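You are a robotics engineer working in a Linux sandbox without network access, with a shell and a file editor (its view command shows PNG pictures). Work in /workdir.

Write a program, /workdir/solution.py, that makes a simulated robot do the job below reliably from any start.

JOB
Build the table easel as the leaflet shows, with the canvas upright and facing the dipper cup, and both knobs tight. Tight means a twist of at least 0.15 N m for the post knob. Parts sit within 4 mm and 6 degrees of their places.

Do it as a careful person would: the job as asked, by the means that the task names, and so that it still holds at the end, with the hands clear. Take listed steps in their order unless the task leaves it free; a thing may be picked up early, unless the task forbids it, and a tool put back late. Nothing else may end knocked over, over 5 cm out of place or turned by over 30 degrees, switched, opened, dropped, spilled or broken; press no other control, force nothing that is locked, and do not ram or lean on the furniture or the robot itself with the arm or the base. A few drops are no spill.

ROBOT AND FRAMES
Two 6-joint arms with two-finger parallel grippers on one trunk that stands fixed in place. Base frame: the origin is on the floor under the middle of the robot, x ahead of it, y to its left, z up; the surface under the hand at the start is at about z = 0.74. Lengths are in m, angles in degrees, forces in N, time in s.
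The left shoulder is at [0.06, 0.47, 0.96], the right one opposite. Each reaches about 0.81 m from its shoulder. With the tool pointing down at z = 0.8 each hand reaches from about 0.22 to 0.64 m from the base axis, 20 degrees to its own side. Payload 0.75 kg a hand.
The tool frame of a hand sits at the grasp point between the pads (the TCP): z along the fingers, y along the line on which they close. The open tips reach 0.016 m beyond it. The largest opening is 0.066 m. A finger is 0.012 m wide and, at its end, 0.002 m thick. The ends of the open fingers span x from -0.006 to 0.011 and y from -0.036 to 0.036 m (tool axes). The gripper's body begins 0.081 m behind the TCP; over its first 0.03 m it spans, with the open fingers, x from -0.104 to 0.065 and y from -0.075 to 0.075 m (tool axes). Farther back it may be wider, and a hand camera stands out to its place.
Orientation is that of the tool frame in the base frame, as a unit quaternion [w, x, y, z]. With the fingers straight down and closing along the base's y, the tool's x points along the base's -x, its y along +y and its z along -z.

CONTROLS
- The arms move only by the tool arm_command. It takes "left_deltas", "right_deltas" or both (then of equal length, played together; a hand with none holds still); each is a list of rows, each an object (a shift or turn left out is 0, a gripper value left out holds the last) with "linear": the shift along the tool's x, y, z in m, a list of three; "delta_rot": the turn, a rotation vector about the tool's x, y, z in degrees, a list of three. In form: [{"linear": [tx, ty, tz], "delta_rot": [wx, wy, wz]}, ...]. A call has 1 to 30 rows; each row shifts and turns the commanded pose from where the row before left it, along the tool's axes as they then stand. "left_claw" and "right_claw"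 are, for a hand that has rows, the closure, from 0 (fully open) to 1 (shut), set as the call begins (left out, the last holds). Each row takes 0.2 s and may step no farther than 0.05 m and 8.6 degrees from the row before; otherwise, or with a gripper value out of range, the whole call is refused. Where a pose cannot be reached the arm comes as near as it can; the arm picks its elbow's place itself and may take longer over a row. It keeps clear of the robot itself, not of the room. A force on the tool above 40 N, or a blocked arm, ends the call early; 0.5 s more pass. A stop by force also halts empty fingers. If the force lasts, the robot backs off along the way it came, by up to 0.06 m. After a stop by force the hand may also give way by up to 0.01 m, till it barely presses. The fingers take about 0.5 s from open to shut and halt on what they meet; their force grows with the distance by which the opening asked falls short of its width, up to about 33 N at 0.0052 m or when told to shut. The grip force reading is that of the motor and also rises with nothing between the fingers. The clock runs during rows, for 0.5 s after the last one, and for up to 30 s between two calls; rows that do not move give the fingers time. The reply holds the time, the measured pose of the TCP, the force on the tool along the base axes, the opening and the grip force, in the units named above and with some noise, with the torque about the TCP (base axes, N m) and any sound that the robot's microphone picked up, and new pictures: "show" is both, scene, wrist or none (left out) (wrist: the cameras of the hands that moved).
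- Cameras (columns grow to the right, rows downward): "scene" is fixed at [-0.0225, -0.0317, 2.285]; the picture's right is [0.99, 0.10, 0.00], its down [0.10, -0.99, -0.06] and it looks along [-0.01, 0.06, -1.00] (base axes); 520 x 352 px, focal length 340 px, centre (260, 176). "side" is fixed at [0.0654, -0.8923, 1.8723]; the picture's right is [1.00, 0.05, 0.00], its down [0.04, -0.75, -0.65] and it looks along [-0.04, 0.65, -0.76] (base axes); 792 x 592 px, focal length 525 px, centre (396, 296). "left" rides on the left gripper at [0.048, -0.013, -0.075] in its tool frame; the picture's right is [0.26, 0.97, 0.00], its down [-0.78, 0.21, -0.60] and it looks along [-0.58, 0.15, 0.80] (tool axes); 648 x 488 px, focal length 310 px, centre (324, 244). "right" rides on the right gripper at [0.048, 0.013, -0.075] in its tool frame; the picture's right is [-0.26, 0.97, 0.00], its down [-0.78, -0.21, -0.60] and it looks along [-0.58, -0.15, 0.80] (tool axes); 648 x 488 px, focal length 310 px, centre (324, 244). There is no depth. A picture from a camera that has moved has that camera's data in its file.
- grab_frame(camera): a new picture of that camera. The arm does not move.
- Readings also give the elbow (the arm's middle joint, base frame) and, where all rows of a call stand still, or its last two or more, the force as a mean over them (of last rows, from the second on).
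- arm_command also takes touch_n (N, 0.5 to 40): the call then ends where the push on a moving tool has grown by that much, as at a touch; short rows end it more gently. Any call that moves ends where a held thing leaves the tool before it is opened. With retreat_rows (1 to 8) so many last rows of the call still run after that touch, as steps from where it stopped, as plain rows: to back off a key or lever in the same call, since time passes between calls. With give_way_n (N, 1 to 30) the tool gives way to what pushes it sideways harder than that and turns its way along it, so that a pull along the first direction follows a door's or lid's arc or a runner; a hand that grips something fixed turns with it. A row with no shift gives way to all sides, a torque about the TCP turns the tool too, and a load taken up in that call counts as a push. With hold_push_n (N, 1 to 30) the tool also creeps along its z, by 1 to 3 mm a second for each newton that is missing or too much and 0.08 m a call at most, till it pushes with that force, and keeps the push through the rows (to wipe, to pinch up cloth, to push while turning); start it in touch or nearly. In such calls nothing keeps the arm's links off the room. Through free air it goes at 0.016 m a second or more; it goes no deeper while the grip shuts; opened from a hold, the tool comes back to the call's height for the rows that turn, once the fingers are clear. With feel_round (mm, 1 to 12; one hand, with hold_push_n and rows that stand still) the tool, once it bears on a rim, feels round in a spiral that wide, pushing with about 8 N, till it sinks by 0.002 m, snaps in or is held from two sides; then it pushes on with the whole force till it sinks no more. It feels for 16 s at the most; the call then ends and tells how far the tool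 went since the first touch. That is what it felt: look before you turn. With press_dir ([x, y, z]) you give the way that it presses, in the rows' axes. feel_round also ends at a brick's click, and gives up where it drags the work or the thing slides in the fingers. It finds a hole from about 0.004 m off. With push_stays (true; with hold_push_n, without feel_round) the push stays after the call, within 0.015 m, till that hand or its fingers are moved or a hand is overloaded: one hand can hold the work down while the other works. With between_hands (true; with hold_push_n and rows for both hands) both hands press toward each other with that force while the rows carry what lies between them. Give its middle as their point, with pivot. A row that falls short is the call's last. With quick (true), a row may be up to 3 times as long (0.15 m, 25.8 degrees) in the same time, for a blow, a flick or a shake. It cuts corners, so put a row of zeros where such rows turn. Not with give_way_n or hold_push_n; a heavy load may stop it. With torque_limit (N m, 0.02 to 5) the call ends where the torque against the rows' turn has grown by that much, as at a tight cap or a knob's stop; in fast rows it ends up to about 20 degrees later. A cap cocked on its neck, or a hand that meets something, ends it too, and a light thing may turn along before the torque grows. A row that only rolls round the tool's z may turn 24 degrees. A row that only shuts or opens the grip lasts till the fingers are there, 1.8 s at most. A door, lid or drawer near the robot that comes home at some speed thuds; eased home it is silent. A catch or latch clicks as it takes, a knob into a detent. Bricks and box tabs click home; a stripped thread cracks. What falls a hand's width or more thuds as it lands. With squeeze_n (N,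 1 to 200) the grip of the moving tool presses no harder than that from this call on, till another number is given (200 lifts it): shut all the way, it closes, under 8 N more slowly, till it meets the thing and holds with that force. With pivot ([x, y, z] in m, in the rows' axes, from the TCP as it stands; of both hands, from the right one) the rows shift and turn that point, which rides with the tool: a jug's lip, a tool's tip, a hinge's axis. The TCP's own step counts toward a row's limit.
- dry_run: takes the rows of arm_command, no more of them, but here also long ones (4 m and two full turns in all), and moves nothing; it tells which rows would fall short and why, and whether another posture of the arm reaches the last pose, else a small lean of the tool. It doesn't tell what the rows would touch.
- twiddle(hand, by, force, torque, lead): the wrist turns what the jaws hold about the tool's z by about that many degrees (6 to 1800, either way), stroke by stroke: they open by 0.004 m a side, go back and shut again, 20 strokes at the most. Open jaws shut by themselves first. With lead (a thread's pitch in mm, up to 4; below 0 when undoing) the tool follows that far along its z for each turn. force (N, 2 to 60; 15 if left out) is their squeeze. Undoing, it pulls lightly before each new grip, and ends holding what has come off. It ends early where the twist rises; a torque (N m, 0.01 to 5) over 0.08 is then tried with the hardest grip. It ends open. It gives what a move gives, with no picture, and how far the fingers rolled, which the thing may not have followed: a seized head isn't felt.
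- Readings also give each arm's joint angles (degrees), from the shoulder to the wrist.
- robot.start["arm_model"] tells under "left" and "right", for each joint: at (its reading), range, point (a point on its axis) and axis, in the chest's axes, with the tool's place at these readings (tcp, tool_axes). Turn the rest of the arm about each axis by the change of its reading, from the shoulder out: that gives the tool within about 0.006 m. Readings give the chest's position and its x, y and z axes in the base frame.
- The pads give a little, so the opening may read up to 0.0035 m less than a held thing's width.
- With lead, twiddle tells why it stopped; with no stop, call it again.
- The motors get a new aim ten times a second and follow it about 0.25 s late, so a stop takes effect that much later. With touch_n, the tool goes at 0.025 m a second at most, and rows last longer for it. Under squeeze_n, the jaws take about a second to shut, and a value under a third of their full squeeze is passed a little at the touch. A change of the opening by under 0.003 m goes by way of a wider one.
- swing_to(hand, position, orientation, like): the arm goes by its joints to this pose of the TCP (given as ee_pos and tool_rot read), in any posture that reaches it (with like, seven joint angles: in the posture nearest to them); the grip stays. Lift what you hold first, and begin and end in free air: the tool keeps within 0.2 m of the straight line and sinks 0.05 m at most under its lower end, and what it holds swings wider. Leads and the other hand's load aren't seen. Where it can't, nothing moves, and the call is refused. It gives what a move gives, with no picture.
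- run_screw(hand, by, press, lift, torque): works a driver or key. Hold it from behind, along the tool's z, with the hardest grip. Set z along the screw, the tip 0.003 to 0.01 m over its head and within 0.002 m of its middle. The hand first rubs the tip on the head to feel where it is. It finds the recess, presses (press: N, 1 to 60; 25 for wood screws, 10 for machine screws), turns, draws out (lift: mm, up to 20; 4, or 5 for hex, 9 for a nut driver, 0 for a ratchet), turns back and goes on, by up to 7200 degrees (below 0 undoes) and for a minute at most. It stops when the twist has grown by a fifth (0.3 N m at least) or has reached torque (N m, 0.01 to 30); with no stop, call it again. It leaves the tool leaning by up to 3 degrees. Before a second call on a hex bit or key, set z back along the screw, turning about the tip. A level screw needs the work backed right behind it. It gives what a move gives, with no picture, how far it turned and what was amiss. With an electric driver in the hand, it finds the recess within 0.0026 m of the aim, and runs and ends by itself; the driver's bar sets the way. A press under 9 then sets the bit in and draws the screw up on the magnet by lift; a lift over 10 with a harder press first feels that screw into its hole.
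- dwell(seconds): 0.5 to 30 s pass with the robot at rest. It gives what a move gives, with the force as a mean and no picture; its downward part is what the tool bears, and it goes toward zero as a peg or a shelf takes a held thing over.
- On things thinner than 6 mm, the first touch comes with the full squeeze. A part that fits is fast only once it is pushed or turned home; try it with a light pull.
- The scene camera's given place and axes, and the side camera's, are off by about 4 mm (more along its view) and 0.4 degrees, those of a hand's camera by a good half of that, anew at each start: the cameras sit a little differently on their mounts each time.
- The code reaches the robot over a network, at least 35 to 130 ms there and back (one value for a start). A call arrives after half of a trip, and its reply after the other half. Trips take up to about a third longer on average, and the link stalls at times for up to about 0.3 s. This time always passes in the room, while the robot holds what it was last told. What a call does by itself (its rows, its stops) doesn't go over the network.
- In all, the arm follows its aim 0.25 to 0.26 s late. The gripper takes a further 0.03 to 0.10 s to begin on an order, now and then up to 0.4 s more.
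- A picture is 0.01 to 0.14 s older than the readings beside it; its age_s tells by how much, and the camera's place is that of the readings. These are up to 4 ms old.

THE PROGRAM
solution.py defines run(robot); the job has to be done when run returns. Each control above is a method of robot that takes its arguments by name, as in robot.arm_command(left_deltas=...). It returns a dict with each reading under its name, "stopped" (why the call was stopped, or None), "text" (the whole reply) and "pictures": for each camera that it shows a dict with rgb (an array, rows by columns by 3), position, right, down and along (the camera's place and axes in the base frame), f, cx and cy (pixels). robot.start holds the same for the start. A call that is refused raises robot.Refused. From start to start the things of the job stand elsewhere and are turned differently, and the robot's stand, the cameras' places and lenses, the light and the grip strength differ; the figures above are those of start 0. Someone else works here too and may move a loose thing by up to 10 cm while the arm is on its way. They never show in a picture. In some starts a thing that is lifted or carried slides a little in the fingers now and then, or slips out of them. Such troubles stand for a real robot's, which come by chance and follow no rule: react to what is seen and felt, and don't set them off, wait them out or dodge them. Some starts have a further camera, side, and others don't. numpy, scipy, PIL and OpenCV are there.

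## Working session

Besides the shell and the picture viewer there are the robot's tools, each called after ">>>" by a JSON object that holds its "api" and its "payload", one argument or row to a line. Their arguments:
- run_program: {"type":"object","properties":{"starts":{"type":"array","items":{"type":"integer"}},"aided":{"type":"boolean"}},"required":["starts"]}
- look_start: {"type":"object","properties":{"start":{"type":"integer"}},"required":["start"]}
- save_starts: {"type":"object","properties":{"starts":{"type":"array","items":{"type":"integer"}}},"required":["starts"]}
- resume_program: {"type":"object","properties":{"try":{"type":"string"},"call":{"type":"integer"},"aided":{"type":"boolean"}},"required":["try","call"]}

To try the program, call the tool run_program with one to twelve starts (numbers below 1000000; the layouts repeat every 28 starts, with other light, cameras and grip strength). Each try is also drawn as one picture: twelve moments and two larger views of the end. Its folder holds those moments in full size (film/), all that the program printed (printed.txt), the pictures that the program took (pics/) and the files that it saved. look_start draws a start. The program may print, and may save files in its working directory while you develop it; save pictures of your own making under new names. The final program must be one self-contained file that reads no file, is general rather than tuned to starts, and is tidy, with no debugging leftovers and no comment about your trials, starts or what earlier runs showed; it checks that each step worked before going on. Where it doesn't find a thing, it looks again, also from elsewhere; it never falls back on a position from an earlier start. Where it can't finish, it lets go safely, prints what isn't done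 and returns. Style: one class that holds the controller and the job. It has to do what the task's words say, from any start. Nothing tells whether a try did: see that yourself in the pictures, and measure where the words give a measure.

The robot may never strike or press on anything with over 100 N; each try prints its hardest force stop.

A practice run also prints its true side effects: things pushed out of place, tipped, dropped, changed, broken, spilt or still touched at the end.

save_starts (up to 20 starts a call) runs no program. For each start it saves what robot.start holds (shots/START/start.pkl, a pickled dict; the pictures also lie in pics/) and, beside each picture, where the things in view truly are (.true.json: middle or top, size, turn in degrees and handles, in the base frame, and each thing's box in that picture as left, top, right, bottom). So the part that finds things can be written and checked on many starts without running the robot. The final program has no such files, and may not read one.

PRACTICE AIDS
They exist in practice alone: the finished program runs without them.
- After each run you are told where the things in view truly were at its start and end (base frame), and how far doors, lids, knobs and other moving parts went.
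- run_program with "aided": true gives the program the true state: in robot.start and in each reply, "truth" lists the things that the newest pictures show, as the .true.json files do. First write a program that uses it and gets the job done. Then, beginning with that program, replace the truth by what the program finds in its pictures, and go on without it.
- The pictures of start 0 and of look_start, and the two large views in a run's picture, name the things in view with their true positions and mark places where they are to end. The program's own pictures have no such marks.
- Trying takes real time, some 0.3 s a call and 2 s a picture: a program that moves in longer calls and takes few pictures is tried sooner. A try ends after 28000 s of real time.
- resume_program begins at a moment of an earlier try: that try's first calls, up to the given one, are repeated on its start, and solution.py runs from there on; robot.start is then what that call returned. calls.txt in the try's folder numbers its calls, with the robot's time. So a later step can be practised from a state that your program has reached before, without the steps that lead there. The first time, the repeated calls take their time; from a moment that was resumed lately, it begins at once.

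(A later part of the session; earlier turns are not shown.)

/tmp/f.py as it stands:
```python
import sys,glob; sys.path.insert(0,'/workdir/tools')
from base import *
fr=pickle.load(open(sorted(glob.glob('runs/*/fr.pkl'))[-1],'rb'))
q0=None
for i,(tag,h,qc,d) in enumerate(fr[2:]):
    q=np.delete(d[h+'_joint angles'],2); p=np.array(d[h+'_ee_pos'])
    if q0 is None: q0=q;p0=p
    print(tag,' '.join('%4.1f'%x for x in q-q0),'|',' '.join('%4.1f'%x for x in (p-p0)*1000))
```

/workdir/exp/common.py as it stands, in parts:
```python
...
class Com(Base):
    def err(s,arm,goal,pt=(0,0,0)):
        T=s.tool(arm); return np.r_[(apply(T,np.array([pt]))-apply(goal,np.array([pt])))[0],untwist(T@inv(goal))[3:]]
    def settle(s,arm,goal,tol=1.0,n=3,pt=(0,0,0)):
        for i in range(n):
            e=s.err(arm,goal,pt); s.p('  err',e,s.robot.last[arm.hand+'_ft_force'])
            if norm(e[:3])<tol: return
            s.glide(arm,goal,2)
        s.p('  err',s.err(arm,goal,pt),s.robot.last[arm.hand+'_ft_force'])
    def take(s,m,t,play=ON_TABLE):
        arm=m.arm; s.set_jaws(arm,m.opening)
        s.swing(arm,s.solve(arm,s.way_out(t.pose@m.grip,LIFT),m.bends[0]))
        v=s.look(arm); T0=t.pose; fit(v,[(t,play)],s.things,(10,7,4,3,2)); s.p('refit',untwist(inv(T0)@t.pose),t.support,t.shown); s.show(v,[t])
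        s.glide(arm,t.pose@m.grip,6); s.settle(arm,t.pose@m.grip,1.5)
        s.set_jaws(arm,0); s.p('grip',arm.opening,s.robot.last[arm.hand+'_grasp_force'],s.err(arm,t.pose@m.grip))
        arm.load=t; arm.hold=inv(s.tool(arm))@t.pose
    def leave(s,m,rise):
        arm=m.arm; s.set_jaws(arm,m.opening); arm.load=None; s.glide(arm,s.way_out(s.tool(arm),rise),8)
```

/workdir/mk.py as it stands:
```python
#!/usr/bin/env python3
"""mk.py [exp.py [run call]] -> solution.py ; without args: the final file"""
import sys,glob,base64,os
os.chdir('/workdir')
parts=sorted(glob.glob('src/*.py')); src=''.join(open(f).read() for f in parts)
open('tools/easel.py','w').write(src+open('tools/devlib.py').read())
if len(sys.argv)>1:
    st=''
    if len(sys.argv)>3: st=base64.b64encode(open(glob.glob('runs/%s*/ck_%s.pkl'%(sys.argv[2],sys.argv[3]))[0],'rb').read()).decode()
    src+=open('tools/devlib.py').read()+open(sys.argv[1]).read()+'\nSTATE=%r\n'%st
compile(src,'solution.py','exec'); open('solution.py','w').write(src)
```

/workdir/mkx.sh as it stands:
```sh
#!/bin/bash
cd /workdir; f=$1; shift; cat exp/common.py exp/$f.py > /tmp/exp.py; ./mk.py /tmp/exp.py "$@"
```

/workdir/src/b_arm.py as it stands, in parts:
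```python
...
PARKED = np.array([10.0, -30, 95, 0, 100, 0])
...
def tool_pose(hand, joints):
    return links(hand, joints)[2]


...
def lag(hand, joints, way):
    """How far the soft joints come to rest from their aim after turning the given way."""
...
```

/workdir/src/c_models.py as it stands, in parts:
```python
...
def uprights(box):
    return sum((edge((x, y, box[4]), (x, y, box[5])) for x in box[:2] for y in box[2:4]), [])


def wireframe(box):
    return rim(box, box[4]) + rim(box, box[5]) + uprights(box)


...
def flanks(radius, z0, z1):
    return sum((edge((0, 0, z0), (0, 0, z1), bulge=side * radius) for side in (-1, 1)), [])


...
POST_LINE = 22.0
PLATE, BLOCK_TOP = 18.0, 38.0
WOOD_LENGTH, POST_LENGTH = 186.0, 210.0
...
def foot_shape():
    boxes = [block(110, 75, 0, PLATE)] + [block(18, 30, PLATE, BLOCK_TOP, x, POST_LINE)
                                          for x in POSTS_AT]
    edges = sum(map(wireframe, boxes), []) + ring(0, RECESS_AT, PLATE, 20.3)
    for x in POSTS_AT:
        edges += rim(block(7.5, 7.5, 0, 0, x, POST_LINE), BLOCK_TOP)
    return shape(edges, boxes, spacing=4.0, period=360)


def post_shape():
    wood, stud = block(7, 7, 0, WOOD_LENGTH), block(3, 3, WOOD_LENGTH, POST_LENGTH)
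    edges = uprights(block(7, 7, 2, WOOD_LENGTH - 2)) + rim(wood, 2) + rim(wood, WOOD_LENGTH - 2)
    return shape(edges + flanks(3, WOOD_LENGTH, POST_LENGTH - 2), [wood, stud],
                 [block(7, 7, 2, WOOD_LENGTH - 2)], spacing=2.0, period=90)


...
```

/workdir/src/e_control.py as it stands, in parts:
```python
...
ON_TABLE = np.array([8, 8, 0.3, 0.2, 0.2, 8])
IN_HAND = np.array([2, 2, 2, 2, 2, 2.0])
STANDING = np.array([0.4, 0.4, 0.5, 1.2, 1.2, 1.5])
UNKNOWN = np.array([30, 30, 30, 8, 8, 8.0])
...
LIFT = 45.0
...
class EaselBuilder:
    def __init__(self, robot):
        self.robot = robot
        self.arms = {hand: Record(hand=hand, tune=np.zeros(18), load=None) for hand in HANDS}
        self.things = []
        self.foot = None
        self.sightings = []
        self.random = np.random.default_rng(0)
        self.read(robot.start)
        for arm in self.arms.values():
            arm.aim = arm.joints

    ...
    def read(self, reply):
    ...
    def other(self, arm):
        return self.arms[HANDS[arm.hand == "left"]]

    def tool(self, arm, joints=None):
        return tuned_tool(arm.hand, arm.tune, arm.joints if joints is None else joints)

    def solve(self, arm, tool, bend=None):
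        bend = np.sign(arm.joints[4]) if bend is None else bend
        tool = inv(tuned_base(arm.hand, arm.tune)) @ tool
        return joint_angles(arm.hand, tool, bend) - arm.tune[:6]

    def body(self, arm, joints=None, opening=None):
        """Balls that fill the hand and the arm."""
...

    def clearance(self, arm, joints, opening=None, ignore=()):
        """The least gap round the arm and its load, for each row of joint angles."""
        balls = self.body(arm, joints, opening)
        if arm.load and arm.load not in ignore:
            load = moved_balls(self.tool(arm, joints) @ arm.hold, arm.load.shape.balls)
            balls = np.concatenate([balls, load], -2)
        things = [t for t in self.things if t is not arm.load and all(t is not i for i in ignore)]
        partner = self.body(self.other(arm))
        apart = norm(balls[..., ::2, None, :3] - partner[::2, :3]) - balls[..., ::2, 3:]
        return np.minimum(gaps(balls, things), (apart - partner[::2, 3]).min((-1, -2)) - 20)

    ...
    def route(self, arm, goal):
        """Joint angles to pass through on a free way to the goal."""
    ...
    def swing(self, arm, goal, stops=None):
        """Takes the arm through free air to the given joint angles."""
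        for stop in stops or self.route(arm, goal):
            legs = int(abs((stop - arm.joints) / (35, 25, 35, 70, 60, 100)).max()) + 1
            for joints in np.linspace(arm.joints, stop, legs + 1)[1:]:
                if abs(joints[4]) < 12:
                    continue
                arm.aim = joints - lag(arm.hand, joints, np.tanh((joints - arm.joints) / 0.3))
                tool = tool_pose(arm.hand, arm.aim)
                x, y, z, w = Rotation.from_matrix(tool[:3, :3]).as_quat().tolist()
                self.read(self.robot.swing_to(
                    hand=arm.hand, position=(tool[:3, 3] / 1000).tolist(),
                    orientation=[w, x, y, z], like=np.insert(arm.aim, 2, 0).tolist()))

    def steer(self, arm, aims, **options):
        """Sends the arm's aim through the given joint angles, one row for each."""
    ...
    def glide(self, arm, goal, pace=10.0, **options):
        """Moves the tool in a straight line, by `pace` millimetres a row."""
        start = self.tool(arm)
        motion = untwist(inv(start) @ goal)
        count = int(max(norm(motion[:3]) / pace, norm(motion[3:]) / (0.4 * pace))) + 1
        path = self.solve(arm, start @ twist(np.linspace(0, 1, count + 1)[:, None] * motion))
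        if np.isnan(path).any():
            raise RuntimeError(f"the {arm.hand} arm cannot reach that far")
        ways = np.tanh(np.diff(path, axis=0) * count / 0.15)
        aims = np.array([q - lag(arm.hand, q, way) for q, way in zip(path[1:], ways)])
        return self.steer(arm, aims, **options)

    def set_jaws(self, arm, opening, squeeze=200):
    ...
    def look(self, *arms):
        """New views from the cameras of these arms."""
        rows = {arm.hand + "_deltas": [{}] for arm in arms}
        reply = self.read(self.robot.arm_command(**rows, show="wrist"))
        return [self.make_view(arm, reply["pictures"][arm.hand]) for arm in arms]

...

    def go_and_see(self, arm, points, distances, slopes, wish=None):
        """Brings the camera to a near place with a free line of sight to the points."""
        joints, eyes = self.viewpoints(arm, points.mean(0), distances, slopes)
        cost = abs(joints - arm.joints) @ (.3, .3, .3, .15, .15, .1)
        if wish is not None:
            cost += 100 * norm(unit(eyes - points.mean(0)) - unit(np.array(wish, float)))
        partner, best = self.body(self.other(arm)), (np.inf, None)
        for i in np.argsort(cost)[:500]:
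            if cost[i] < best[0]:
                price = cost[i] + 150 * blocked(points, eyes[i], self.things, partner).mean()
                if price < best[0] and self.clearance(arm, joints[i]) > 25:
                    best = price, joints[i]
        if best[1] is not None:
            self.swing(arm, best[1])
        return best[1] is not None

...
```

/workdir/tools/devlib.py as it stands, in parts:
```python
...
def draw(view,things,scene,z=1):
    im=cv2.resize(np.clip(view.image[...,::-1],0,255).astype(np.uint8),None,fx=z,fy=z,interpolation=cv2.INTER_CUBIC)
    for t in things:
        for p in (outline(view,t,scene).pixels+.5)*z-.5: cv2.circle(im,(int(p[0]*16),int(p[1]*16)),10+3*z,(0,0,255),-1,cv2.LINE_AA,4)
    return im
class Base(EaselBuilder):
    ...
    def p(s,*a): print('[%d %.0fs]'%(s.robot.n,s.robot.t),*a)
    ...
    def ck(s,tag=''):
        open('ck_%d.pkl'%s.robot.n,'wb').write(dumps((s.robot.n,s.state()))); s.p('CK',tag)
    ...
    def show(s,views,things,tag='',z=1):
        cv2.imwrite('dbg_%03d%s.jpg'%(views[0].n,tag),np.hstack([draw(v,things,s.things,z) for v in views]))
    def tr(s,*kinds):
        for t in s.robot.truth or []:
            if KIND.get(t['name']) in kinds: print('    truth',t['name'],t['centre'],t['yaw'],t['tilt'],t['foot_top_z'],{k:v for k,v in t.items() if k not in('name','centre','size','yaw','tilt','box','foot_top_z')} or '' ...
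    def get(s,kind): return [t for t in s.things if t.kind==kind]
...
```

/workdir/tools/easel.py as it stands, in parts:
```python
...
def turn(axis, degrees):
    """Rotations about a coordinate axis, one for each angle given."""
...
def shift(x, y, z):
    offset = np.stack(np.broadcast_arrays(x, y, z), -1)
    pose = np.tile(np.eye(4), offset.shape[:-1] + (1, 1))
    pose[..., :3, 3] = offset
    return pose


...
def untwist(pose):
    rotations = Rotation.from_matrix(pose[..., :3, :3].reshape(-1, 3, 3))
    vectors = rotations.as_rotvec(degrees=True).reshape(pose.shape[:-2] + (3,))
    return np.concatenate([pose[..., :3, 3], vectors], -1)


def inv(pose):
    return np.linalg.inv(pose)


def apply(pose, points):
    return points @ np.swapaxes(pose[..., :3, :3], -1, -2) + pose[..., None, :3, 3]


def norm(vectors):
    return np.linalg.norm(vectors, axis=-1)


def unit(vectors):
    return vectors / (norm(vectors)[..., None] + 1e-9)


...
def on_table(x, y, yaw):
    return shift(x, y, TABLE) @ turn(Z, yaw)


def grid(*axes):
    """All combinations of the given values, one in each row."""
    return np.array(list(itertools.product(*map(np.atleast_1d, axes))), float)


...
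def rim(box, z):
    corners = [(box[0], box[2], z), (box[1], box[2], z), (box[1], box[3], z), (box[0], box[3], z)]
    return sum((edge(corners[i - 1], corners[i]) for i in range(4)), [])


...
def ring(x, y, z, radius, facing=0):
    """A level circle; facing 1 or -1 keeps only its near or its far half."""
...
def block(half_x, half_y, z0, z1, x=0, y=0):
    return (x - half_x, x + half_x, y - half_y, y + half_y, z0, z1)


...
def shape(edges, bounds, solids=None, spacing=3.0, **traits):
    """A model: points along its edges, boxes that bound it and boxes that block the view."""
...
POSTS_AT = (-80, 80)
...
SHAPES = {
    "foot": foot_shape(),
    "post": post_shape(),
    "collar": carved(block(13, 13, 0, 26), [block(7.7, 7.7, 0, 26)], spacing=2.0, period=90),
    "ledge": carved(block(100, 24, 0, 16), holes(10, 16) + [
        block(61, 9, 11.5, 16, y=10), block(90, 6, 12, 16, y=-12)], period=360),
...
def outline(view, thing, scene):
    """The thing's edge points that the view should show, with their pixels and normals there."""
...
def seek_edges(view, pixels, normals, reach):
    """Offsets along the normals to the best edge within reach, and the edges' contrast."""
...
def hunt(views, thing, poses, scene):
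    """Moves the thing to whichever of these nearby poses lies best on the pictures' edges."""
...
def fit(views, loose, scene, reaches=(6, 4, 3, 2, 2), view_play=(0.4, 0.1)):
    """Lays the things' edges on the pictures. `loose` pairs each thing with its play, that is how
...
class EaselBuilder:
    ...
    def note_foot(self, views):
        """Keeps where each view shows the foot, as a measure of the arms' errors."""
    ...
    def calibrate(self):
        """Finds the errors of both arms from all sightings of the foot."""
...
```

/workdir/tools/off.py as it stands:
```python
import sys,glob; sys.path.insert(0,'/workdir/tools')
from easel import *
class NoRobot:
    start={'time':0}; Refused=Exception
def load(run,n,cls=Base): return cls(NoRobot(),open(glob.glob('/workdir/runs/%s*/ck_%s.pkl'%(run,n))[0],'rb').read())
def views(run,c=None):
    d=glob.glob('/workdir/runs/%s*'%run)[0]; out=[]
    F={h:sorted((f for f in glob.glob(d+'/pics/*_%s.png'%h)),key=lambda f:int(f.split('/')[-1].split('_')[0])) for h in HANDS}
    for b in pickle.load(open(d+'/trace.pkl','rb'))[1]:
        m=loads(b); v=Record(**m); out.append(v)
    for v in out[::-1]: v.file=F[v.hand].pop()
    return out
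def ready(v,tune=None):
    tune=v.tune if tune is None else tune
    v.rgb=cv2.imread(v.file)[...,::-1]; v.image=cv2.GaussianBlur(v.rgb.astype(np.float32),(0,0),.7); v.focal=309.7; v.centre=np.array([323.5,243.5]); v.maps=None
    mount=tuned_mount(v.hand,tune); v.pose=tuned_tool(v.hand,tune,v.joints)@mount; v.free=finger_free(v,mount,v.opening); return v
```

>>> {"api": "resume_program", "payload": {
  "try": "014_start2",
  "call": 100,
  "aided": true
}}

```text
start 2: the program ran to its end; ended at 270 s after 103 calls; force stops 0; side effects: ea post1 is still touched; picture: runs/015_start2/film.png
truly, at the start (base frame, m): easel foot middle [0.369, 0.048, 0.759], turned -103.0 degrees; easel post middle [0.58, 0.251, 0.851], turned -107.0 degrees; square collar middle [0.46, 0.269, 0.753], turned -157.0 degrees; easel post middle [0.559, 0.184, 0.851], turned -107.0 degrees; square collar middle [0.376, 0.229, 0.753], turned -143.0 degrees; grooved ledge middle [0.377, 0.399, 0.748], turned 48.0 degrees; landscape canvas middle [0.519, -0.185, 0.791], turned -92.0 degrees; clamp bar middle [0.473, -0.321, 0.748], turned 163.0 degrees; head rail middle [0.286, -0.153, 0.746], turned -171.0 degrees; dipper cup middle [0.224, 0.194, 0.754], turned 30.0 degrees; post knob middle [0.526, -0.069, 0.748], turned 117.0 degrees; post knob middle [0.515, -0.015, 0.748], turned -76.0 degrees; post holder middle [0.57, 0.217, 0.753], turned -107.0 degrees; canvas rest middle [0.519, -0.185, 0.748], turned -92.0 degrees
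truly, at the end (base frame, m): easel foot middle [0.341, 0.002, 0.759], turned -89.0 degrees; easel post middle [0.58, 0.251, 0.851], turned -108.0 degrees; square collar middle [0.46, 0.269, 0.753], turned -157.0 degrees; easel post middle [0.361, -0.081, 0.893], turned -179.0 degrees; square collar middle [0.376, 0.229, 0.753], turned -143.0 degrees; grooved ledge middle [0.377, 0.399, 0.748], turned 48.0 degrees; landscape canvas middle [0.519, -0.185, 0.791], turned -92.0 degrees; clamp bar middle [0.473, -0.321, 0.748], turned 163.0 degrees; head rail middle [0.286, -0.153, 0.746], turned -171.0 degrees; dipper cup middle [0.224, 0.194, 0.754], turned 30.0 degrees; post knob middle [0.526, -0.069, 0.748], turned 117.0 degrees; post knob middle [0.515, -0.015, 0.748], turned -76.0 degrees; canvas rest middle [0.519, -0.185, 0.748], turned -92.0 degrees; leaflet middle [0.704, -0.105, 0.873], turned -87.0 degrees; post holder middle [0.569, 0.218, 0.753], turned -108.0 degrees
0 1 [ 77.54  60.91  51.55 -70.76  72.36 107.26]
0 -1 [ 77.54  60.91  51.55 109.24 -69.82 -72.74]
270 1 [  50.36   43.13   87.82  104.67   37.07 -125.74]
270 -1 [ 50.36  43.13  87.82 -75.33 -34.53  54.26]
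[108 171s] CK hover
A
(-0.4 -0.6| 0.1) (-1.0  0.6| 0.5) ( 0.0  0.2|-0.3) ( 0.1 -0.0|-0.0)
(-1.3  0.5|-0.5) ( 0.4 -1.0| 0.1) (-0.2 -0.2|-0.3) (-0.1  0.3| 0.0)
(-1.0 -0.2| 0.0) ( 0.3 -0.5| 0.5) (-0.5 -0.1|-0.0) ( 0.4 -0.0|-0.5)
(-0.7  0.0| 0.5) (-0.7 -1.1| 0.4) ( 0.0 -0.0|-0.3) ( 0.0 -0.1| 0.6)
( 0.0  0.2| 0.8) (-0.5 -1.6|-0.5) (-0.2 -1.0| 1.0) (-1.1  0.6|-0.6)
B
(-0.6 -0.3| 0.3) (-1.6  0.0|-0.2) ( 1.8  0.9|-1.3) (-0.1  0.1| 0.5) (-1.1 -1.4| 0.1) (-0.2  0.3|-1.3)
( 0.6  0.3|-0.2) ( 0.6 -0.2| 0.4) (-0.7  0.1| 0.1) (-1.0  0.6|-1.7) ( 0.2 -1.2| 1.5) (-0.9  0.6|-0.6)
(-1.1  0.8|-1.9) (-0.2 -0.4| 1.0) (-0.2 -0.7| 0.4) ( 0.1 -0.7| 0.9) (-1.3  0.2|-0.4) ( 0.4 -0.7| 1.1)
( 0.6 -0.1| 0.3) ( 0.7 -0.7| 1.3) (-1.0 -0.6| 0.2) (-1.1  0.2|-0.9) ( 0.3 -0.7| 0.9) (-2.2  0.7|-0.9)
(-1.2 -0.5| 1.0) (-1.2  0.2|-1.2) ( 0.1 -0.6| 0.5) (-0.0 -0.6| 0.8) (-0.5  0.6|-0.4) (-0.1  0.4|-0.1)
C
(-0.8 -0.5| 0.3) (-0.7  0.4|-0.5) ( 1.3  0.1| 0.1) (-0.6  0.2| 0.4) ( 0.9  0.4|-0.2) ( 0.1 -0.3| 0.6)
(-1.4 -0.5| 0.3) (-0.8  0.6|-0.9) ( 0.5 -1.1| 1.1) (-1.0 -0.3|-0.0) ( 1.2  1.0| 0.6) ( 1.6 -0.1| 0.6)
(-0.4  0.2| 0.1) (-1.6 -0.2| 0.2) (-0.4  0.0|-0.3) ( 2.2  1.2|-1.6) (-1.1  0.3|-0.5) ( 1.0 -0.6| 1.2)
(-0.5 -0.6| 0.1) (-0.6  0.4|-1.6) ( 0.5  0.0|-0.8) ( 0.2  0.0| 0.4) ( 0.2 -0.7| 1.5) (-0.3  0.4|-0.0)
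(-0.9 -0.7|-0.5) (-0.6 -0.8|-0.7) (-0.1 -0.4| 0.8) ( 0.1  0.4| 0.4) ( 0.5  0.8|-0.7) ( 0.2  0.7|-1.1)
[203 270s] CK end
real 130 s cpu 2
```

View /workdir/runs/015_start2/dbg_108.jpg

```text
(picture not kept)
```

```bash
cd /workdir; cat > tools/dims.py <<'E'
import sys; sys.path.insert(0,'/workdir/tools')
from off import *
from scipy.spatial import cKDTree
def fitdims(build,p,groups,play=UNKNOWN,vp=(.3,.08)):
    """groups: list of (views, thing, scene)"""
    keys=list(p); p=dict(p)
    for reach in(5,4,3,2,2,2):
        sh=build(**p); dP=[(build(**{**p,k:p[k]+1e-5}),build(**{**p,k:p[k]-1e-5})) for k in keys]
        dP=[((a.points-sh.points)/1e-5,(a.bulge-sh.bulge)/1e-5) if len(a.points)==len(sh.points) else ((sh.points-b.points)/1e-5,(sh.bulge-b.bulge)/1e-5) for a,b in dP]
        H=np.eye(len(keys))/9; g=np.zeros(len(keys)); sup=[]
        for V,t,scene in groups:
            t.shape=sh; fit(V,[(t,play)],scene,(reach,2),vp); sup.append(t.support)
            n=len(keys); N=n+6+6*len(V); A=np.diag(np.r_[np.zeros(n),1/play**2,np.tile(np.repeat(1/np.array(vp)**2,3),len(V))]); b=np.zeros(N)
            for j,v in enumerate(V):
                o=outline(v,t,scene)
                if len(o.points)<3: continue
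                rel=inv(v.pose)@t.pose; side=unit(np.cross(sh.along,inv(rel)[:3,3]-sh.points)); idx=cKDTree(sh.points+sh.bulge[:,None]*side).query(o.points)[1]
                e,c=seek_edges(v,o.pixels,o.normals,reach); P=apply(rel,o.points); push=np.c_[o.normals,-(o.normals*P[:,:2]).sum(1)/P[:,2]]*v.focal/P[:,2:]; loc=push@rel[:3,:3]
                J=np.zeros((len(e),N)); J[:,:n]=np.array([(loc*(d+db[:,None]*side)[idx]).sum(1) for d,db in dP]).T; J[:,n:n+6]=np.c_[loc,np.radians(np.cross(o.points,loc))]; J[:,n+6+6*j:n+12+6*j]=np.c_[-push,-np.radians(np.cross(P,push))]
                w=o.weight*np.clip(c/.07,0,1)**2/(1+(e/(.3*reach))**2); A+=J.T@(J*w[:,None]); b+=J.T@(w*e)
            K=A[:n,n:]@inv(A[n:,n:]); H+=A[:n,:n]-K@A[n:,:n]; g+=b[:n]-K@b[n:]
        for k,x in zip(keys,np.linalg.solve(H,g)): p[k]+=x*1.2
    print({k:'%.2f(%.2f)'%(p[k],s) for k,s in zip(keys,np.sqrt(np.diag(inv(H))))},np.round(sup,2)); return p
def foot(pl,top,bx,by,yl,h,ry,rr,lx=110,ly=75):
    boxes=[block(lx,ly,0,pl)]+[block(bx,by,pl,top,x,yl) for x in POSTS_AT]
    e=sum(map(wireframe,boxes),[])+ring(0,ry,pl,rr)
    for x in POSTS_AT: e+=rim(block(h,h,0,0,x,yl),top)
    return shape(e,boxes,spacing=3.1,period=360)
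E
cat > /tmp/t2.py <<'E'
from dims import *
s=load('013',72); V=[ready(v,s.arms[v.hand].tune) for v in views('013')]
s2=load('015',108); W=[ready(v) for v in views('015')]; p=s2.arms['left'].load
T0=s2.foot.pose; hunt(W[1:],s2.foot,on_table(*grid(np.arange(336,352),np.arange(-8,10),np.arange(-92,-86,.5)).T),s2.things); fit(W,[(s2.foot,ON_TABLE)],s2.things); print(untwist(T0),untwist(s2.foot.pose),s2.foot.support)
T0=p.pose; fit(W,[(p,IN_HAND)],s2.things,(10,7,5,3,2)); print(untwist(inv(T0)@p.pose),p.support)
fitdims(foot,dict(pl=18,top=38,bx=18,by=30,yl=22,h=7.5,ry=-44,rr=20.3,lx=110,ly=75),[(V,s.foot,s.things),(W[1:],s2.foot,s2.things)],ON_TABLE)
a=draw(W[1],[s2.foot,p],s2.things,3)[:700,700:1500]; b=draw(W[0],[p],s2.things,3)[:700,800:1400]
cv2.imwrite('view/a.png',np.hstack([a,b]))
E
cd tools; PYTHONPATH=. python3 /tmp/t2.py; mv view/a.png ../view/ 2>/dev/null; cd ..; PYTHONPATH=tools python3 /tmp/t2.py >/dev/null
```

```text
Traceback (most recent call last):
  File "/tmp/t2.py", line 1, in <module>
    from dims import *
  File "/workdir/tools/dims.py", line 2, in <module>
    from off import *
  File "/workdir/tools/off.py", line 2, in <module>
    from easel import *
  File "/workdir/tools/easel.py", line 8, in <module>
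    import cv2
ModuleNotFoundError: No module named 'cv2'
Traceback (most recent call last):
  File "/tmp/t2.py", line 1, in <module>
    from dims import *
  File "/workdir/tools/dims.py", line 2, in <module>
    from off import *
  File "/workdir/tools/off.py", line 2, in <module>
    from easel import *
  File "/workdir/tools/easel.py", line 8, in <module>
    import cv2
ModuleNotFoundError: No module named 'cv2'
```

View /workdir/view/a.png

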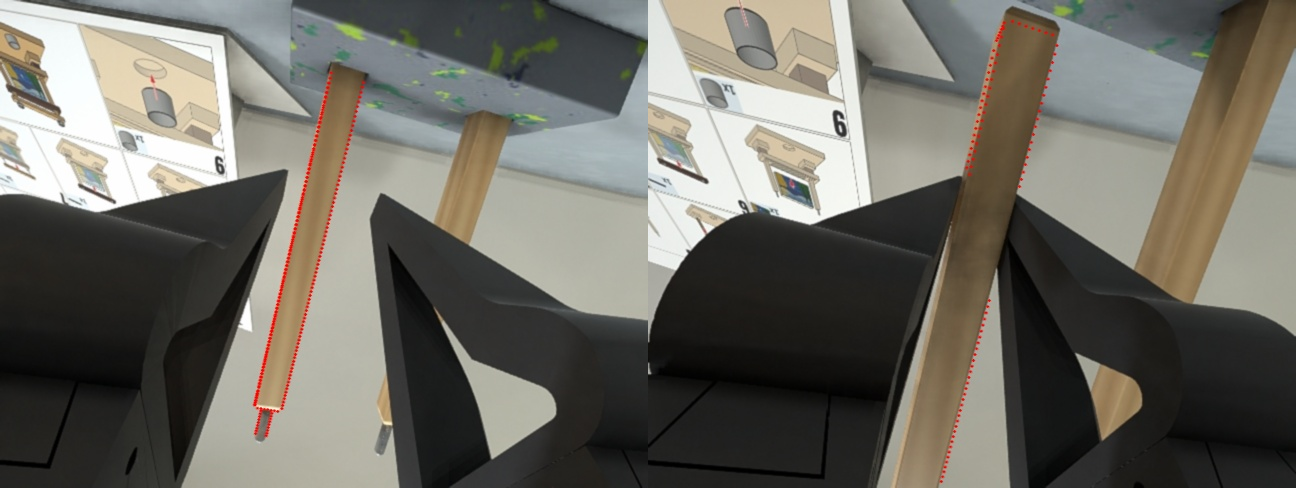

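```bash
cd /workdir; cat > py <<'E'
#!/bin/bash
cd /workdir; rm -f view/a.png; PYTHONPATH=$PYTHONPATH:/workdir/tools exec python3 "$@"
E
chmod +x py; ./py /tmp/t2.py
```

```text
[343.49  -1.9  740.43  -0.02  -0.05 -89.  ] [347.65   5.27 740.16   0.45   0.25 -89.47] 0.5718097581993523
[ 0.47 -0.72 -0.57  0.79  0.13 -0.7 ] 0.838639213599553
{'pl': '17.01(0.26)', 'top': '34.42(0.25)', 'bx': '17.69(0.04)', 'by': '29.53(0.05)', 'yl': '22.18(0.07)', 'h': '7.23(0.05)', 'ry': '-43.97(0.09)', 'rr': '20.28(0.06)', 'lx': '109.88(0.06)', 'ly': '74.88(0.05)'} [0.81 0.72]
```

View /workdir/view/a.png

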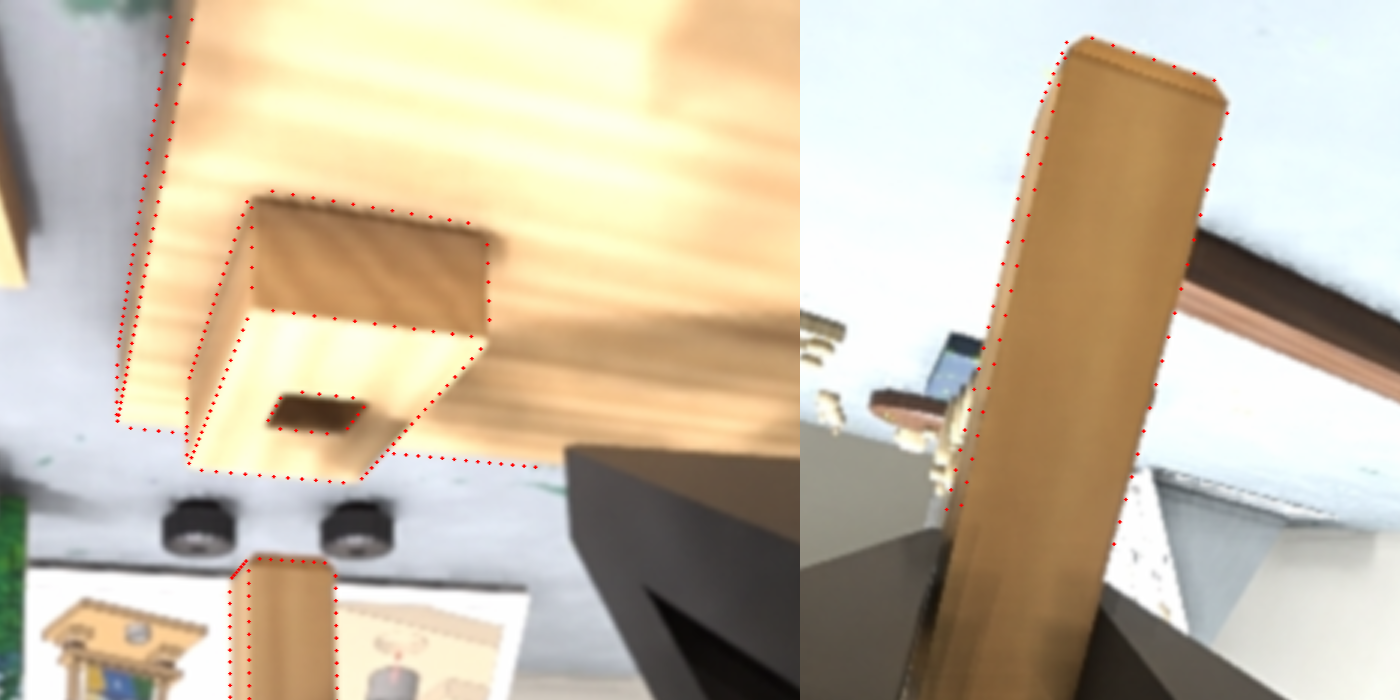

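```bash
cd /workdir; cat > /tmp/t3.py <<'E'
from dims import *
import easel
s=load('013',72); V=views('013')
for t in s.things:
    if t.kind!='foot': t.pose=shift(5,2,0)@t.pose
p=dict(pl=17,top=34.5,bx=17.7,by=29.6,yl=22.1,h=7.3,ry=-44,rr=20.3,lx=110,ly=75)
for it in range(2):
    SHAPES['foot']=s.foot.shape=foot(**p); V=[ready(v,s.arms[v.hand].tune) for v in V]; s.sightings=[]; s.note_foot(V); print(s.calibrate()); print([a.tune for a in s.arms.values()],untwist(s.foot.pose))
    V=[ready(v,s.arms[v.hand].tune) for v in V]
    p=fitdims(foot,p,[(V,s.foot,s.things)],ON_TABLE,(.15,.04))
for t in s.things:
    fit(V,[(t,np.array([3,3,5,.2,.2,2]))],s.things); print(t.kind,untwist(t.pose)[:3],'%.2f'%t.support)
E
./py /tmp/t3.py
```

```text
[1.28 0.91 2.39 1.68 1.4  1.27 1.07 1.47 0.92 1.8  2.06 0.99 1.96 1.37 1.   1.48]
[array([ 0.2 , -0.32, -0.39, -0.28, -1.26, -0.74, -1.33, -2.19,  0.47, -0.05, -0.01,  0.03, -0.28,  1.98, -0.04,  0.23,  0.7 , -0.04]), array([-0.45, -0.03, -0.16,  3.02, -2.29, -0.41,  1.69,  0.06,  0.93,  0.02,  0.04, -0.01,  0.29, -1.97,  2.19, -0.1 ,  0.23, -0.1 ])] [ 372.9    49.32  740.     -0.     -0.   -102.89]
{'pl': '15.74(0.30)', 'top': '33.17(0.29)', 'bx': '17.69(0.04)', 'by': '29.53(0.05)', 'yl': '22.19(0.07)', 'h': '7.23(0.05)', 'ry': '-43.87(0.09)', 'rr': '20.30(0.06)', 'lx': '109.87(0.06)', 'ly': '74.87(0.05)'} [0.81]
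[1.1  1.12 2.37 1.31 1.43 1.5  1.06 1.39 1.01 1.39 1.86 0.97 1.7  1.26 0.9  1.49]
[array([ 0.2 , -0.31, -0.4 , -0.28, -1.26, -0.71, -1.33, -2.34,  0.9 , -0.06, -0.01,  0.03, -0.29,  2.21, -0.25,  0.15,  0.65, -0.04]), array([-0.46, -0.07, -0.16,  2.99, -2.28, -0.49,  1.6 , -0.05,  1.17,  0.01,  0.05, -0.  ,  0.29, -2.21,  1.74, -0.02,  0.31, -0.1 ])] [ 372.97   49.26  741.72    0.04   -0.09 -102.86]
{'pl': '14.78(0.30)', 'top': '32.16(0.29)', 'bx': '17.69(0.04)', 'by': '29.52(0.05)', 'yl': '22.20(0.07)', 'h': '7.23(0.05)', 'ry': '-43.83(0.09)', 'rr': '20.30(0.06)', 'lx': '109.85(0.06)', 'ly': '74.84(0.05)'} [0.81]
foot [372.93  49.29 742.97] 0.81
post [585.96 252.05 741.74] 0.61
collar [465.31 271.15 736.13] 0.86
post [564.45 185.15 742.  ] 0.81
collar [381.59 231.68 735.28] 0.90
ledge [382.74 401.86 736.4 ] 0.85
canvas [ 523.4  -185.29  741.53] 0.74
clamp [ 476.61 -322.89  735.07] 0.93
rail [ 289.27 -151.67  736.71] 0.84
cup [228.34 196.7  737.11] 0.69
knob [530.48 -68.   735.91] 0.81
knob [519.38 -14.4  735.73] 0.82
holder [576.11 219.3  734.93] 0.93
rest [ 523.39 -185.38  735.47] 0.85
```

```bash
cd /workdir; python3 - <<'E'
s=open('src/c_models.py').read()
s=s.replace("PLATE, BLOCK_TOP = 18.0, 38.0","PLATE, BLOCK_TOP = 20.3, 37.7")
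s=s.replace("[block(110, 75, 0, PLATE)] + [block(18, 30, PLATE, BLOCK_TOP, x, POST_LINE)\n                                          for x in POSTS_AT]","[block(109.9, 74.9, 5, PLATE)]\n    boxes += [block(17.7, 29.6, PLATE, BLOCK_TOP, x, POST_LINE) for x in POSTS_AT]")
s=s.replace("block(7.5, 7.5, 0, 0, x","block(7.3, 7.3, 0, 0, x")
s=s.replace("""    edges = uprights(block(7, 7, 2, WOOD_LENGTH - 2)) + rim(wood, 2) + rim(wood, WOOD_LENGTH - 2)
    return shape(edges + flanks(3, WOOD_LENGTH, POST_LENGTH - 2), [wood, stud],
                 [block(7, 7, 2, WOOD_LENGTH - 2)], spacing=2.0, period=90)""","""    shaft, ends = block(7, 7, 2, WOOD_LENGTH - 2), block(5.2, 5.2, 0, WOOD_LENGTH)
    edges = wireframe(shaft) + rim(ends, 0) + rim(ends, WOOD_LENGTH)
    return shape(edges + flanks(3, WOOD_LENGTH, POST_LENGTH - 2), [wood, stud], [shaft, ends],
                 spacing=2.0, period=90)""")
open('src/c_models.py','w').write(s)
s=open('src/e_control.py').read()
s=s.replace("tune=np.zeros(18), load=None)","tune=np.zeros(18), bias=0, load=None)")
s=s.replace('''        for stop in stops or self.route(arm, goal):
''','''        arm.bias = 0
        for stop in stops or self.route(arm, goal):
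''')
s=s.replace('''        return self.steer(arm, aims, **options)
''','''        return self.steer(arm, aims - arm.bias, **options)

    def settle(self, arm, goal, point=(0, 0, 0), tolerance=0.6):
        """Brings a point of the tool exactly to its place for the goal. Each try backs off a little
        and comes down again, so that friction acts alike, and allows for what the last one missed."""
        target = self.solve(arm, goal)
        above = self.solve(arm, shift(0, 0, 5) @ goal) - target
        way = np.where(above < 0, 1, -1)
        for gain in (1, .7, .6, .5, .5, .5, .5):
            back = target + above - 0.15 * way - lag(arm.hand, target, -way) - arm.bias
            aim = target - lag(arm.hand, target, way) - arm.bias
            self.steer(arm, np.array([back, back, aim + above / 2 - 0.1 * way, aim]))
            miss = (self.tool(arm) - goal)[:3] @ (*point, 1)
            if norm(miss * (1, 1, 0.5)) < tolerance:
                break
            arm.bias = np.clip(arm.bias + gain * (arm.joints - target), -1, 1)
''')
s=s.replace("def clearance(self, arm, joints, opening=None, ignore=()):","def clearance(self, arm, joints, opening=None, ignore=(), partner=None):")
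s=s.replace('''        partner = self.body(self.other(arm))
        apart''','''        partner = self.body(self.other(arm)) if partner is None else partner
        apart''')
s=s.replace("def go_and_see(self, arm, points, distances, slopes, wish=None):","def go_and_see(self, arm, points, distances, slopes, wish=None, partner=None):")
s=s.replace('''        partner, best = self.body(self.other(arm)), (np.inf, None)
''','''        partner = self.body(self.other(arm)) if partner is None else partner
        best = np.inf, None
''').replace("self.clearance(arm, joints[i]) > 25","self.clearance(arm, joints[i], partner=partner) > 25")
open('src/e_control.py','w').write(s)
s=open('exp/common.py').read()
a=s.index("    def settle"); b=s.index("    def take")
s=s[:a]+s[b:]
s=s.replace("s.settle(arm,t.pose@m.grip,1.5)","s.settle(arm,t.pose@m.grip,tolerance=1)")
s+='''
    def F(s,arm): return s.robot.last[arm.hand+'_ft_force']
    def seated(s,kind): return [t for t in s.get(kind) if t.seat is not None]
    def aim_for(s,t,seat,h):
        pose=s.foot.pose@shift(0,0,h)@seat
        if t.kind in('post','canvas','cup'): return pose
        posts=[p for p in s.seated('post') if abs(seat[0,3])<1 or p.seat[0,3]==seat[0,3]]
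        z=min(seat[2,3]+h,205 if t.kind!='knob' else 225)
        off=np.array([(inv(s.foot.pose)@p.pose@[0,0,z-p.seat[2,3],1])[:2]-p.seat[:2,3] for p in posts])
        yaw=sum(o[1]*p.seat[0,3] for o,p in zip(off,posts))/12800*57.3 if len(posts)==2 else 0
        return s.foot.pose@shift(*off.mean(0),h)@seat@turn(Z,yaw)
    def measure(s,arm,tag=''):
        t=arm.load; v=s.look(arm,s.other(arm)); L=[(s.foot,np.array([3,3,.5,.2,.2,1.5])),(t,IN_HAND)]+[(p,STANDING) for p in s.seated('post')]
        T=[x.pose for x,_ in L]; fit(v,L,s.things,(9,6,4,3,2,2)); arm.hold=inv(s.tool(arm))@t.pose
        for (x,_),T0 in zip(L,T): s.p('   ',x.kind,untwist(inv(T0)@x.pose),'sup %.2f %.0f'%(x.support,x.shown),'sd',np.sqrt(np.diag(x.doubt)))
        s.show(v,[x for x,_ in L],tag); return v
    def put(s,m,t,seat,entry,steps,wish,dist=(150,180,220)):
        arm=m.arm; o=s.other(arm); s.swing(o,PARKED)
        s.swing(arm,s.solve(arm,s.aim_for(t,seat,entry+25)@inv(arm.hold),m.bends[1]))
        stroke=s.solve(arm,np.array([s.aim_for(t,seat,h) for h in(0,entry/2,entry+25)])@inv(arm.hold))
        pts=np.vstack([apply(s.aim_for(t,seat,entry+h),t.shape.balls[t.shape.balls[:,2]<30][[0,-1],:3]*(1,1,0)+(0,0,1)) for h in(2,10)])
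        th=s.things; s.things=[x for x in th if x.kind in('canvas','holder','foot') and x is not t or x.kind=='post' and x.seat is None and x is not t]+[]
        s.things=th; s.go_and_see(o,pts,dist,(20,30,40,50),wish,s.body(arm,stroke).reshape(-1,4))
        s.measure(arm); s.glide(arm,s.aim_for(t,seat,entry+6)@inv(arm.hold),6); s.measure(arm)
        g=s.aim_for(t,seat,entry+3)@inv(arm.hold); n=s.robot.n; s.settle(arm,g,arm.hold[:3,3]); s.p('settled',s.robot.n-n,s.err(arm,g,arm.hold[:3,3]),s.F(arm)); s.ck('entry')
        for h in steps:
            g=s.aim_for(t,seat,h)@inv(arm.hold); s.glide(arm,g,3); s.p('h',h,s.err(arm,g,arm.hold[:3,3]),s.F(arm),s.robot.last.get('sound',''))
'''
open('exp/common.py','w').write(s)
E
cat > exp/e4.py <<'E'
class Dev(Com):
    def main(s):
        for a in s.arms.values(): a.bias=0; a.tune[14]+=2.
        arm=s.arms['left']; p=arm.load; s.foot.pose=on_table(347.65,5.27,-89.47)
        s.sightings=[]; seat=shift(80,22,18)@turn(Z,270)
        m=Record(arm=arm,bends=(1,int(np.sign(arm.joints[4]))),opening=30)
        s.put(m,p,seat,20,(14,8,2,-2,-6,-10),(-1,-.3,.6)); s.measure(arm); s.tr('post','foot'); s.glide(arm,s.tool(arm),3); s.leave(m,LIFT); p.seat=seat
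        v=s.look(arm,s.other(arm)); s.show(v,[p,s.foot]); s.tr('post','foot'); print(s.robot.last['text'][-300:])
        print([d['text'][d['text'].find('sound'):][:80] for _,_,_,d in s.robot.log if 'sound' in d['text'] or 'click' in d['text']])
E
./mkx.sh e4 015 108
```

```text
(no output)
```

>>> {"api": "resume_program", "payload": {
  "try": "015_start2",
  "call": 108,
  "aided": true
}}

```text
start 2: the program ran to its end; ended at 171 s after 1 calls; force stops 0; side effects: ea post1 is still touched; picture: runs/016_start2/film.png
truly, at the start (base frame, m): easel foot middle [0.369, 0.048, 0.759], turned -103.0 degrees; easel post middle [0.58, 0.251, 0.851], turned -107.0 degrees; square collar middle [0.46, 0.269, 0.753], turned -157.0 degrees; easel post middle [0.559, 0.184, 0.851], turned -107.0 degrees; square collar middle [0.376, 0.229, 0.753], turned -143.0 degrees; grooved ledge middle [0.377, 0.399, 0.748], turned 48.0 degrees; landscape canvas middle [0.519, -0.185, 0.791], turned -92.0 degrees; clamp bar middle [0.473, -0.321, 0.748], turned 163.0 degrees; head rail middle [0.286, -0.153, 0.746], turned -171.0 degrees; dipper cup middle [0.224, 0.194, 0.754], turned 30.0 degrees; post knob middle [0.526, -0.069, 0.748], turned 117.0 degrees; post knob middle [0.515, -0.015, 0.748], turned -76.0 degrees; post holder middle [0.57, 0.217, 0.753], turned -107.0 degrees; canvas rest middle [0.519, -0.185, 0.748], turned -92.0 degrees
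truly, at the end (base frame, m): easel foot middle [0.341, 0.002, 0.759], turned -89.0 degrees; easel post middle [0.58, 0.251, 0.851], turned -108.0 degrees; square collar middle [0.46, 0.269, 0.753], turned -157.0 degrees; easel post middle [0.359, -0.084, 0.91], turned 179.0 degrees; square collar middle [0.376, 0.229, 0.753], turned -143.0 degrees; grooved ledge middle [0.377, 0.399, 0.748], turned 48.0 degrees; landscape canvas middle [0.519, -0.185, 0.791], turned -92.0 degrees; clamp bar middle [0.473, -0.321, 0.748], turned 163.0 degrees; head rail middle [0.286, -0.153, 0.746], turned -171.0 degrees; dipper cup middle [0.224, 0.194, 0.754], turned 30.0 degrees; post knob middle [0.526, -0.069, 0.748], turned 117.0 degrees; post knob middle [0.515, -0.015, 0.748], turned -76.0 degrees; canvas rest middle [0.519, -0.185, 0.748], turned -92.0 degrees; leaflet middle [0.704, -0.105, 0.873], turned -87.0 degrees; post holder middle [0.569, 0.218, 0.753], turned -108.0 degrees
Traceback (most recent call last):
  File "solution.py", line 873, in run
    try: c.main()
         ~~~~~~^^
  File "solution.py", line 930, in main
    s.put(m,p,seat,20,(14,8,2,-2,-6,-10),(-1,-.3,.6)); s.measure(arm); s.tr('post','foot'); s.glide(arm,s.tool(arm),3); s.leave(m,LIFT); p.seat=seat
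    ~~~~~^^^^^^^^^^^^^^^^^^^^^^^^^^^^^^^^^^^^^^^^^^^^
  File "solution.py", line 914, in put
    arm=m.arm; o=s.other(arm); s.swing(o,PARKED)
                               ~~~~~~~^^^^^^^^^^
  File "solution.py", line 858, in swing
    q0=arm.joints; a0=arm.aim; r=EaselBuilder.swing(s,arm,goal,stops); s.moves.append((s.robot.n,'swing',arm.hand,q0,a0,arm.aim[None],arm.joints,arm.load and arm.load.kind)); return r
                                 ~~~~~~~~~~~~~~~~~~^^^^^^^^^^^^^^^^^^
  File "solution.py", line 629, in swing
    self.read(self.robot.swing_to(
              ~~~~~~~~~~~~~~~~~~~^
  File "solution.py", line 822, in call
    d=getattr(s.r,name)(**k); s.n+=1; s.last=d
Refused: it found no way there; nothing moved
[108 171s] CK end
real 1 s cpu 2
```

```bash
cd /workdir; ./py - <<'E'
from off import *
s=load('016',108); a=s.arms['right']; print(a.joints,a.aim,s.tool(a)[:3,3],s.tool(a,a.aim)[:3,3]); s0=load('015',108); b=s0.arms['right']; print(b.joints,b.aim)
print(s.route(a,PARKED))
for q in np.linspace(a.joints,a.aim,6): print(q,s.tool(a,q)[:3,3],s.clearance(a,q))
L=pickle.load(open('runs/015_start2/trace.pkl','rb'))[2]
for n,name,k,d in L[:8]: print(n,name,k.get('hand'),np.array(k.get('like',[0])),d['right_joint angles'],d['time'])
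E
```

```text
[ 73.39  23.97 121.43 -88.5   41.87 116.51] [ 76.97  15.38 138.14 -75.29  37.46 122.16] [ 308.15 -100.51  835.32] [ 240.89 -191.96  808.35]
[ 73.54  24.17 121.22 -88.42  42.26 116.68] [ 73.37  23.87 120.73 -88.81  42.3  116.85]
[array([ 77.33,  16.5 , 127.77, -88.84,  44.68, 114.28]), array([  6.44, -33.87,  92.08,  -2.97, 103.41,  -4.42]), array([ 10., -30.,  95.,   0., 100.,   0.])]
[ 73.39  23.97 121.43 -88.5   41.87 116.51] [ 308.15 -100.51  835.32] 24.26379047559685
[ 74.11  22.25 124.77 -85.86  40.99 117.64] [ 294.4  -117.68  829.01] 40.0
[ 74.83  20.53 128.12 -83.21  40.11 118.77] [ 280.75 -135.45  823.16] 40.0
[ 75.54  18.82 131.46 -80.57  39.23 119.9 ] [ 267.25 -153.78  817.77] 40.0
[ 76.26  17.1  134.8  -77.93  38.34 121.03] [ 253.95 -172.63  812.83] 39.858918165022274
[ 76.97  15.38 138.14 -75.29  37.46 122.16] [ 240.89 -191.96  808.35] 35.1933925640908
101 swing_to left [ 43.62  36.46   0.    98.05 -17.78 -34.58  15.58] [9.6, -30.6, 0.0, 94.5, 0.0, 100.1, -0.6] 161.1
102 swing_to left [ 50.5   42.77   0.    86.98 -75.38 -34.92  54.46] [9.6, -30.6, 0.0, 94.5, 0.0, 100.1, -0.6] 162.9
103 swing_to right [  8.29 -38.53   0.   103.     3.66 106.67  -3.7 ] [8.7, -38.0, 0.0, 102.9, 3.2, 106.4, -3.4] 164.9
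104 swing_to right [ 31.99 -20.52   0.   111.36 -30.17  83.02  39.59] [31.5, -20.6, 0.0, 111.5, -29.4, 83.0, 39.1] 166.3
105 swing_to right [ 55.16  -2.98   0.   119.67 -62.97  60.05  82.27] [55.2, -2.8, 0.0, 119.5, -62.4, 60.5, 82.2] 167.7
106 swing_to right [ 78.33  14.6    0.   127.95 -95.45  37.09 124.93] [78.3, 15.0, 0.0, 127.6, -94.8, 37.5, 124.6] 169.0
107 swing_to right [ 73.37  23.87   0.   120.73 -88.81  42.3  116.85] [73.5, 24.2, 0.0, 121.3, -88.6, 42.1, 116.8] 170.0
108 arm_command None [0] [73.5, 24.3, 0.0, 121.2, -88.6, 42.2, 116.8] 170.7
```

```bash
cd /workdir; cat > exp/e5.py <<'E'
class Dev(Com):
    def main(s):
        a=s.arms['right']; q0=a.aim
        def dry(q):
            st=untwist(inv(tool_pose('right',q0))@tool_pose('right',q)); d=s.robot.dry_run(right_deltas=[{'linear':(st[:3]/1000).tolist(),'delta_rot':st[3:].tolist()}]); print(np.array(q),[k for k in d if k!='text'],d['text'][:400])
        dry([76.97,15.38,138.14,-75.29,37.46,122.16]); dry([76.97,15.38,128,-75.29,37.46,122.16]); dry([76.97,5,138.14,-75.29,37.46,122.16])
        def sw(q):
            try: s.swing(a,np.array(q,float),[np.array(q,float)]); print('ok',q)
            except s.robot.Refused as e: print('refused',q,e)
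        for q in ([76.97,15.38,138.14,-75.29,37.46,122.16],[76.97,15.38,128,-88,42,116],[76.97,10,133,-85,42,116],[76.97,0,138,-85,42,116],[76.97,-10,145,-85,42,116],[76.97,-20,155,-85,42,116],[76.97,-20,135,-85,42,116],[76.97,-20,135,0,60,0],[76.97,-20,135,0,100,0],[76.97,-20,100,0,118,160],[76.97,-20,100,0,118,90]): sw(q)
E
./mkx.sh e5 015 108
```

```text
(no output)
```

>>> {"api": "resume_program", "payload": {
  "try": "015_start2",
  "call": 108
}}

```text
start 2: the program ran to its end; ended at 186 s after 16 calls; force stops 0; side effects: ea post1 is still touched; picture: runs/017_start2/film.png
truly, at the start (base frame, m): easel foot middle [0.369, 0.048, 0.759], turned -103.0 degrees; easel post middle [0.58, 0.251, 0.851], turned -107.0 degrees; square collar middle [0.46, 0.269, 0.753], turned -157.0 degrees; easel post middle [0.559, 0.184, 0.851], turned -107.0 degrees; square collar middle [0.376, 0.229, 0.753], turned -143.0 degrees; grooved ledge middle [0.377, 0.399, 0.748], turned 48.0 degrees; landscape canvas middle [0.519, -0.185, 0.791], turned -92.0 degrees; clamp bar middle [0.473, -0.321, 0.748], turned 163.0 degrees; head rail middle [0.286, -0.153, 0.746], turned -171.0 degrees; dipper cup middle [0.224, 0.194, 0.754], turned 30.0 degrees; post knob middle [0.526, -0.069, 0.748], turned 117.0 degrees; post knob middle [0.515, -0.015, 0.748], turned -76.0 degrees; post holder middle [0.57, 0.217, 0.753], turned -107.0 degrees; canvas rest middle [0.519, -0.185, 0.748], turned -92.0 degrees
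truly, at the end (base frame, m): easel foot middle [0.341, 0.002, 0.759], turned -89.0 degrees; easel post middle [0.58, 0.251, 0.851], turned -108.0 degrees; square collar middle [0.46, 0.269, 0.753], turned -157.0 degrees; easel post middle [0.359, -0.085, 0.909], turned 179.0 degrees; square collar middle [0.376, 0.229, 0.753], turned -143.0 degrees; grooved ledge middle [0.377, 0.399, 0.748], turned 48.0 degrees; landscape canvas middle [0.519, -0.185, 0.791], turned -92.0 degrees; clamp bar middle [0.473, -0.321, 0.748], turned 163.0 degrees; head rail middle [0.286, -0.153, 0.746], turned -171.0 degrees; dipper cup middle [0.224, 0.194, 0.754], turned 30.0 degrees; post knob middle [0.526, -0.069, 0.748], turned 117.0 degrees; post knob middle [0.515, -0.015, 0.748], turned -76.0 degrees; canvas rest middle [0.519, -0.185, 0.748], turned -92.0 degrees; leaflet middle [0.704, -0.105, 0.873], turned -87.0 degrees; post holder middle [0.569, 0.218, 0.753], turned -108.0 degrees
[ 76.97  15.38 138.14 -75.29  37.46 122.16] ['stopped', 'right hand would fall short', 'pictures'] right hand would fall short: row 1 (row 1: the arm would meet the robot's body; short by 0.055 m and 7.0 degrees; no clear posture reaches the last pose from here; it does with the tool turned by [-11.0, 6.0, -8.0] degrees about the base axes)
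[ 76.97  15.38 128.   -75.29  37.46 122.16] ['stopped', 'every row is in reach', 'pictures'] every row is in reach
[ 76.97   5.   138.14 -75.29  37.46 122.16] ['stopped', 'every row is in reach', 'pictures'] every row is in reach
refused [76.97, 15.38, 138.14, -75.29, 37.46, 122.16] it found no way there; nothing moved
ok [76.97, 15.38, 128, -88, 42, 116]
ok [76.97, 10, 133, -85, 42, 116]
ok [76.97, 0, 138, -85, 42, 116]
ok [76.97, -10, 145, -85, 42, 116]
ok [76.97, -20, 155, -85, 42, 116]
ok [76.97, -20, 135, -85, 42, 116]
ok [76.97, -20, 135, 0, 60, 0]
ok [76.97, -20, 135, 0, 100, 0]
ok [76.97, -20, 100, 0, 118, 160]
ok [76.97, -20, 100, 0, 118, 90]
[123 186s] CK end
real 20 s cpu 1
```

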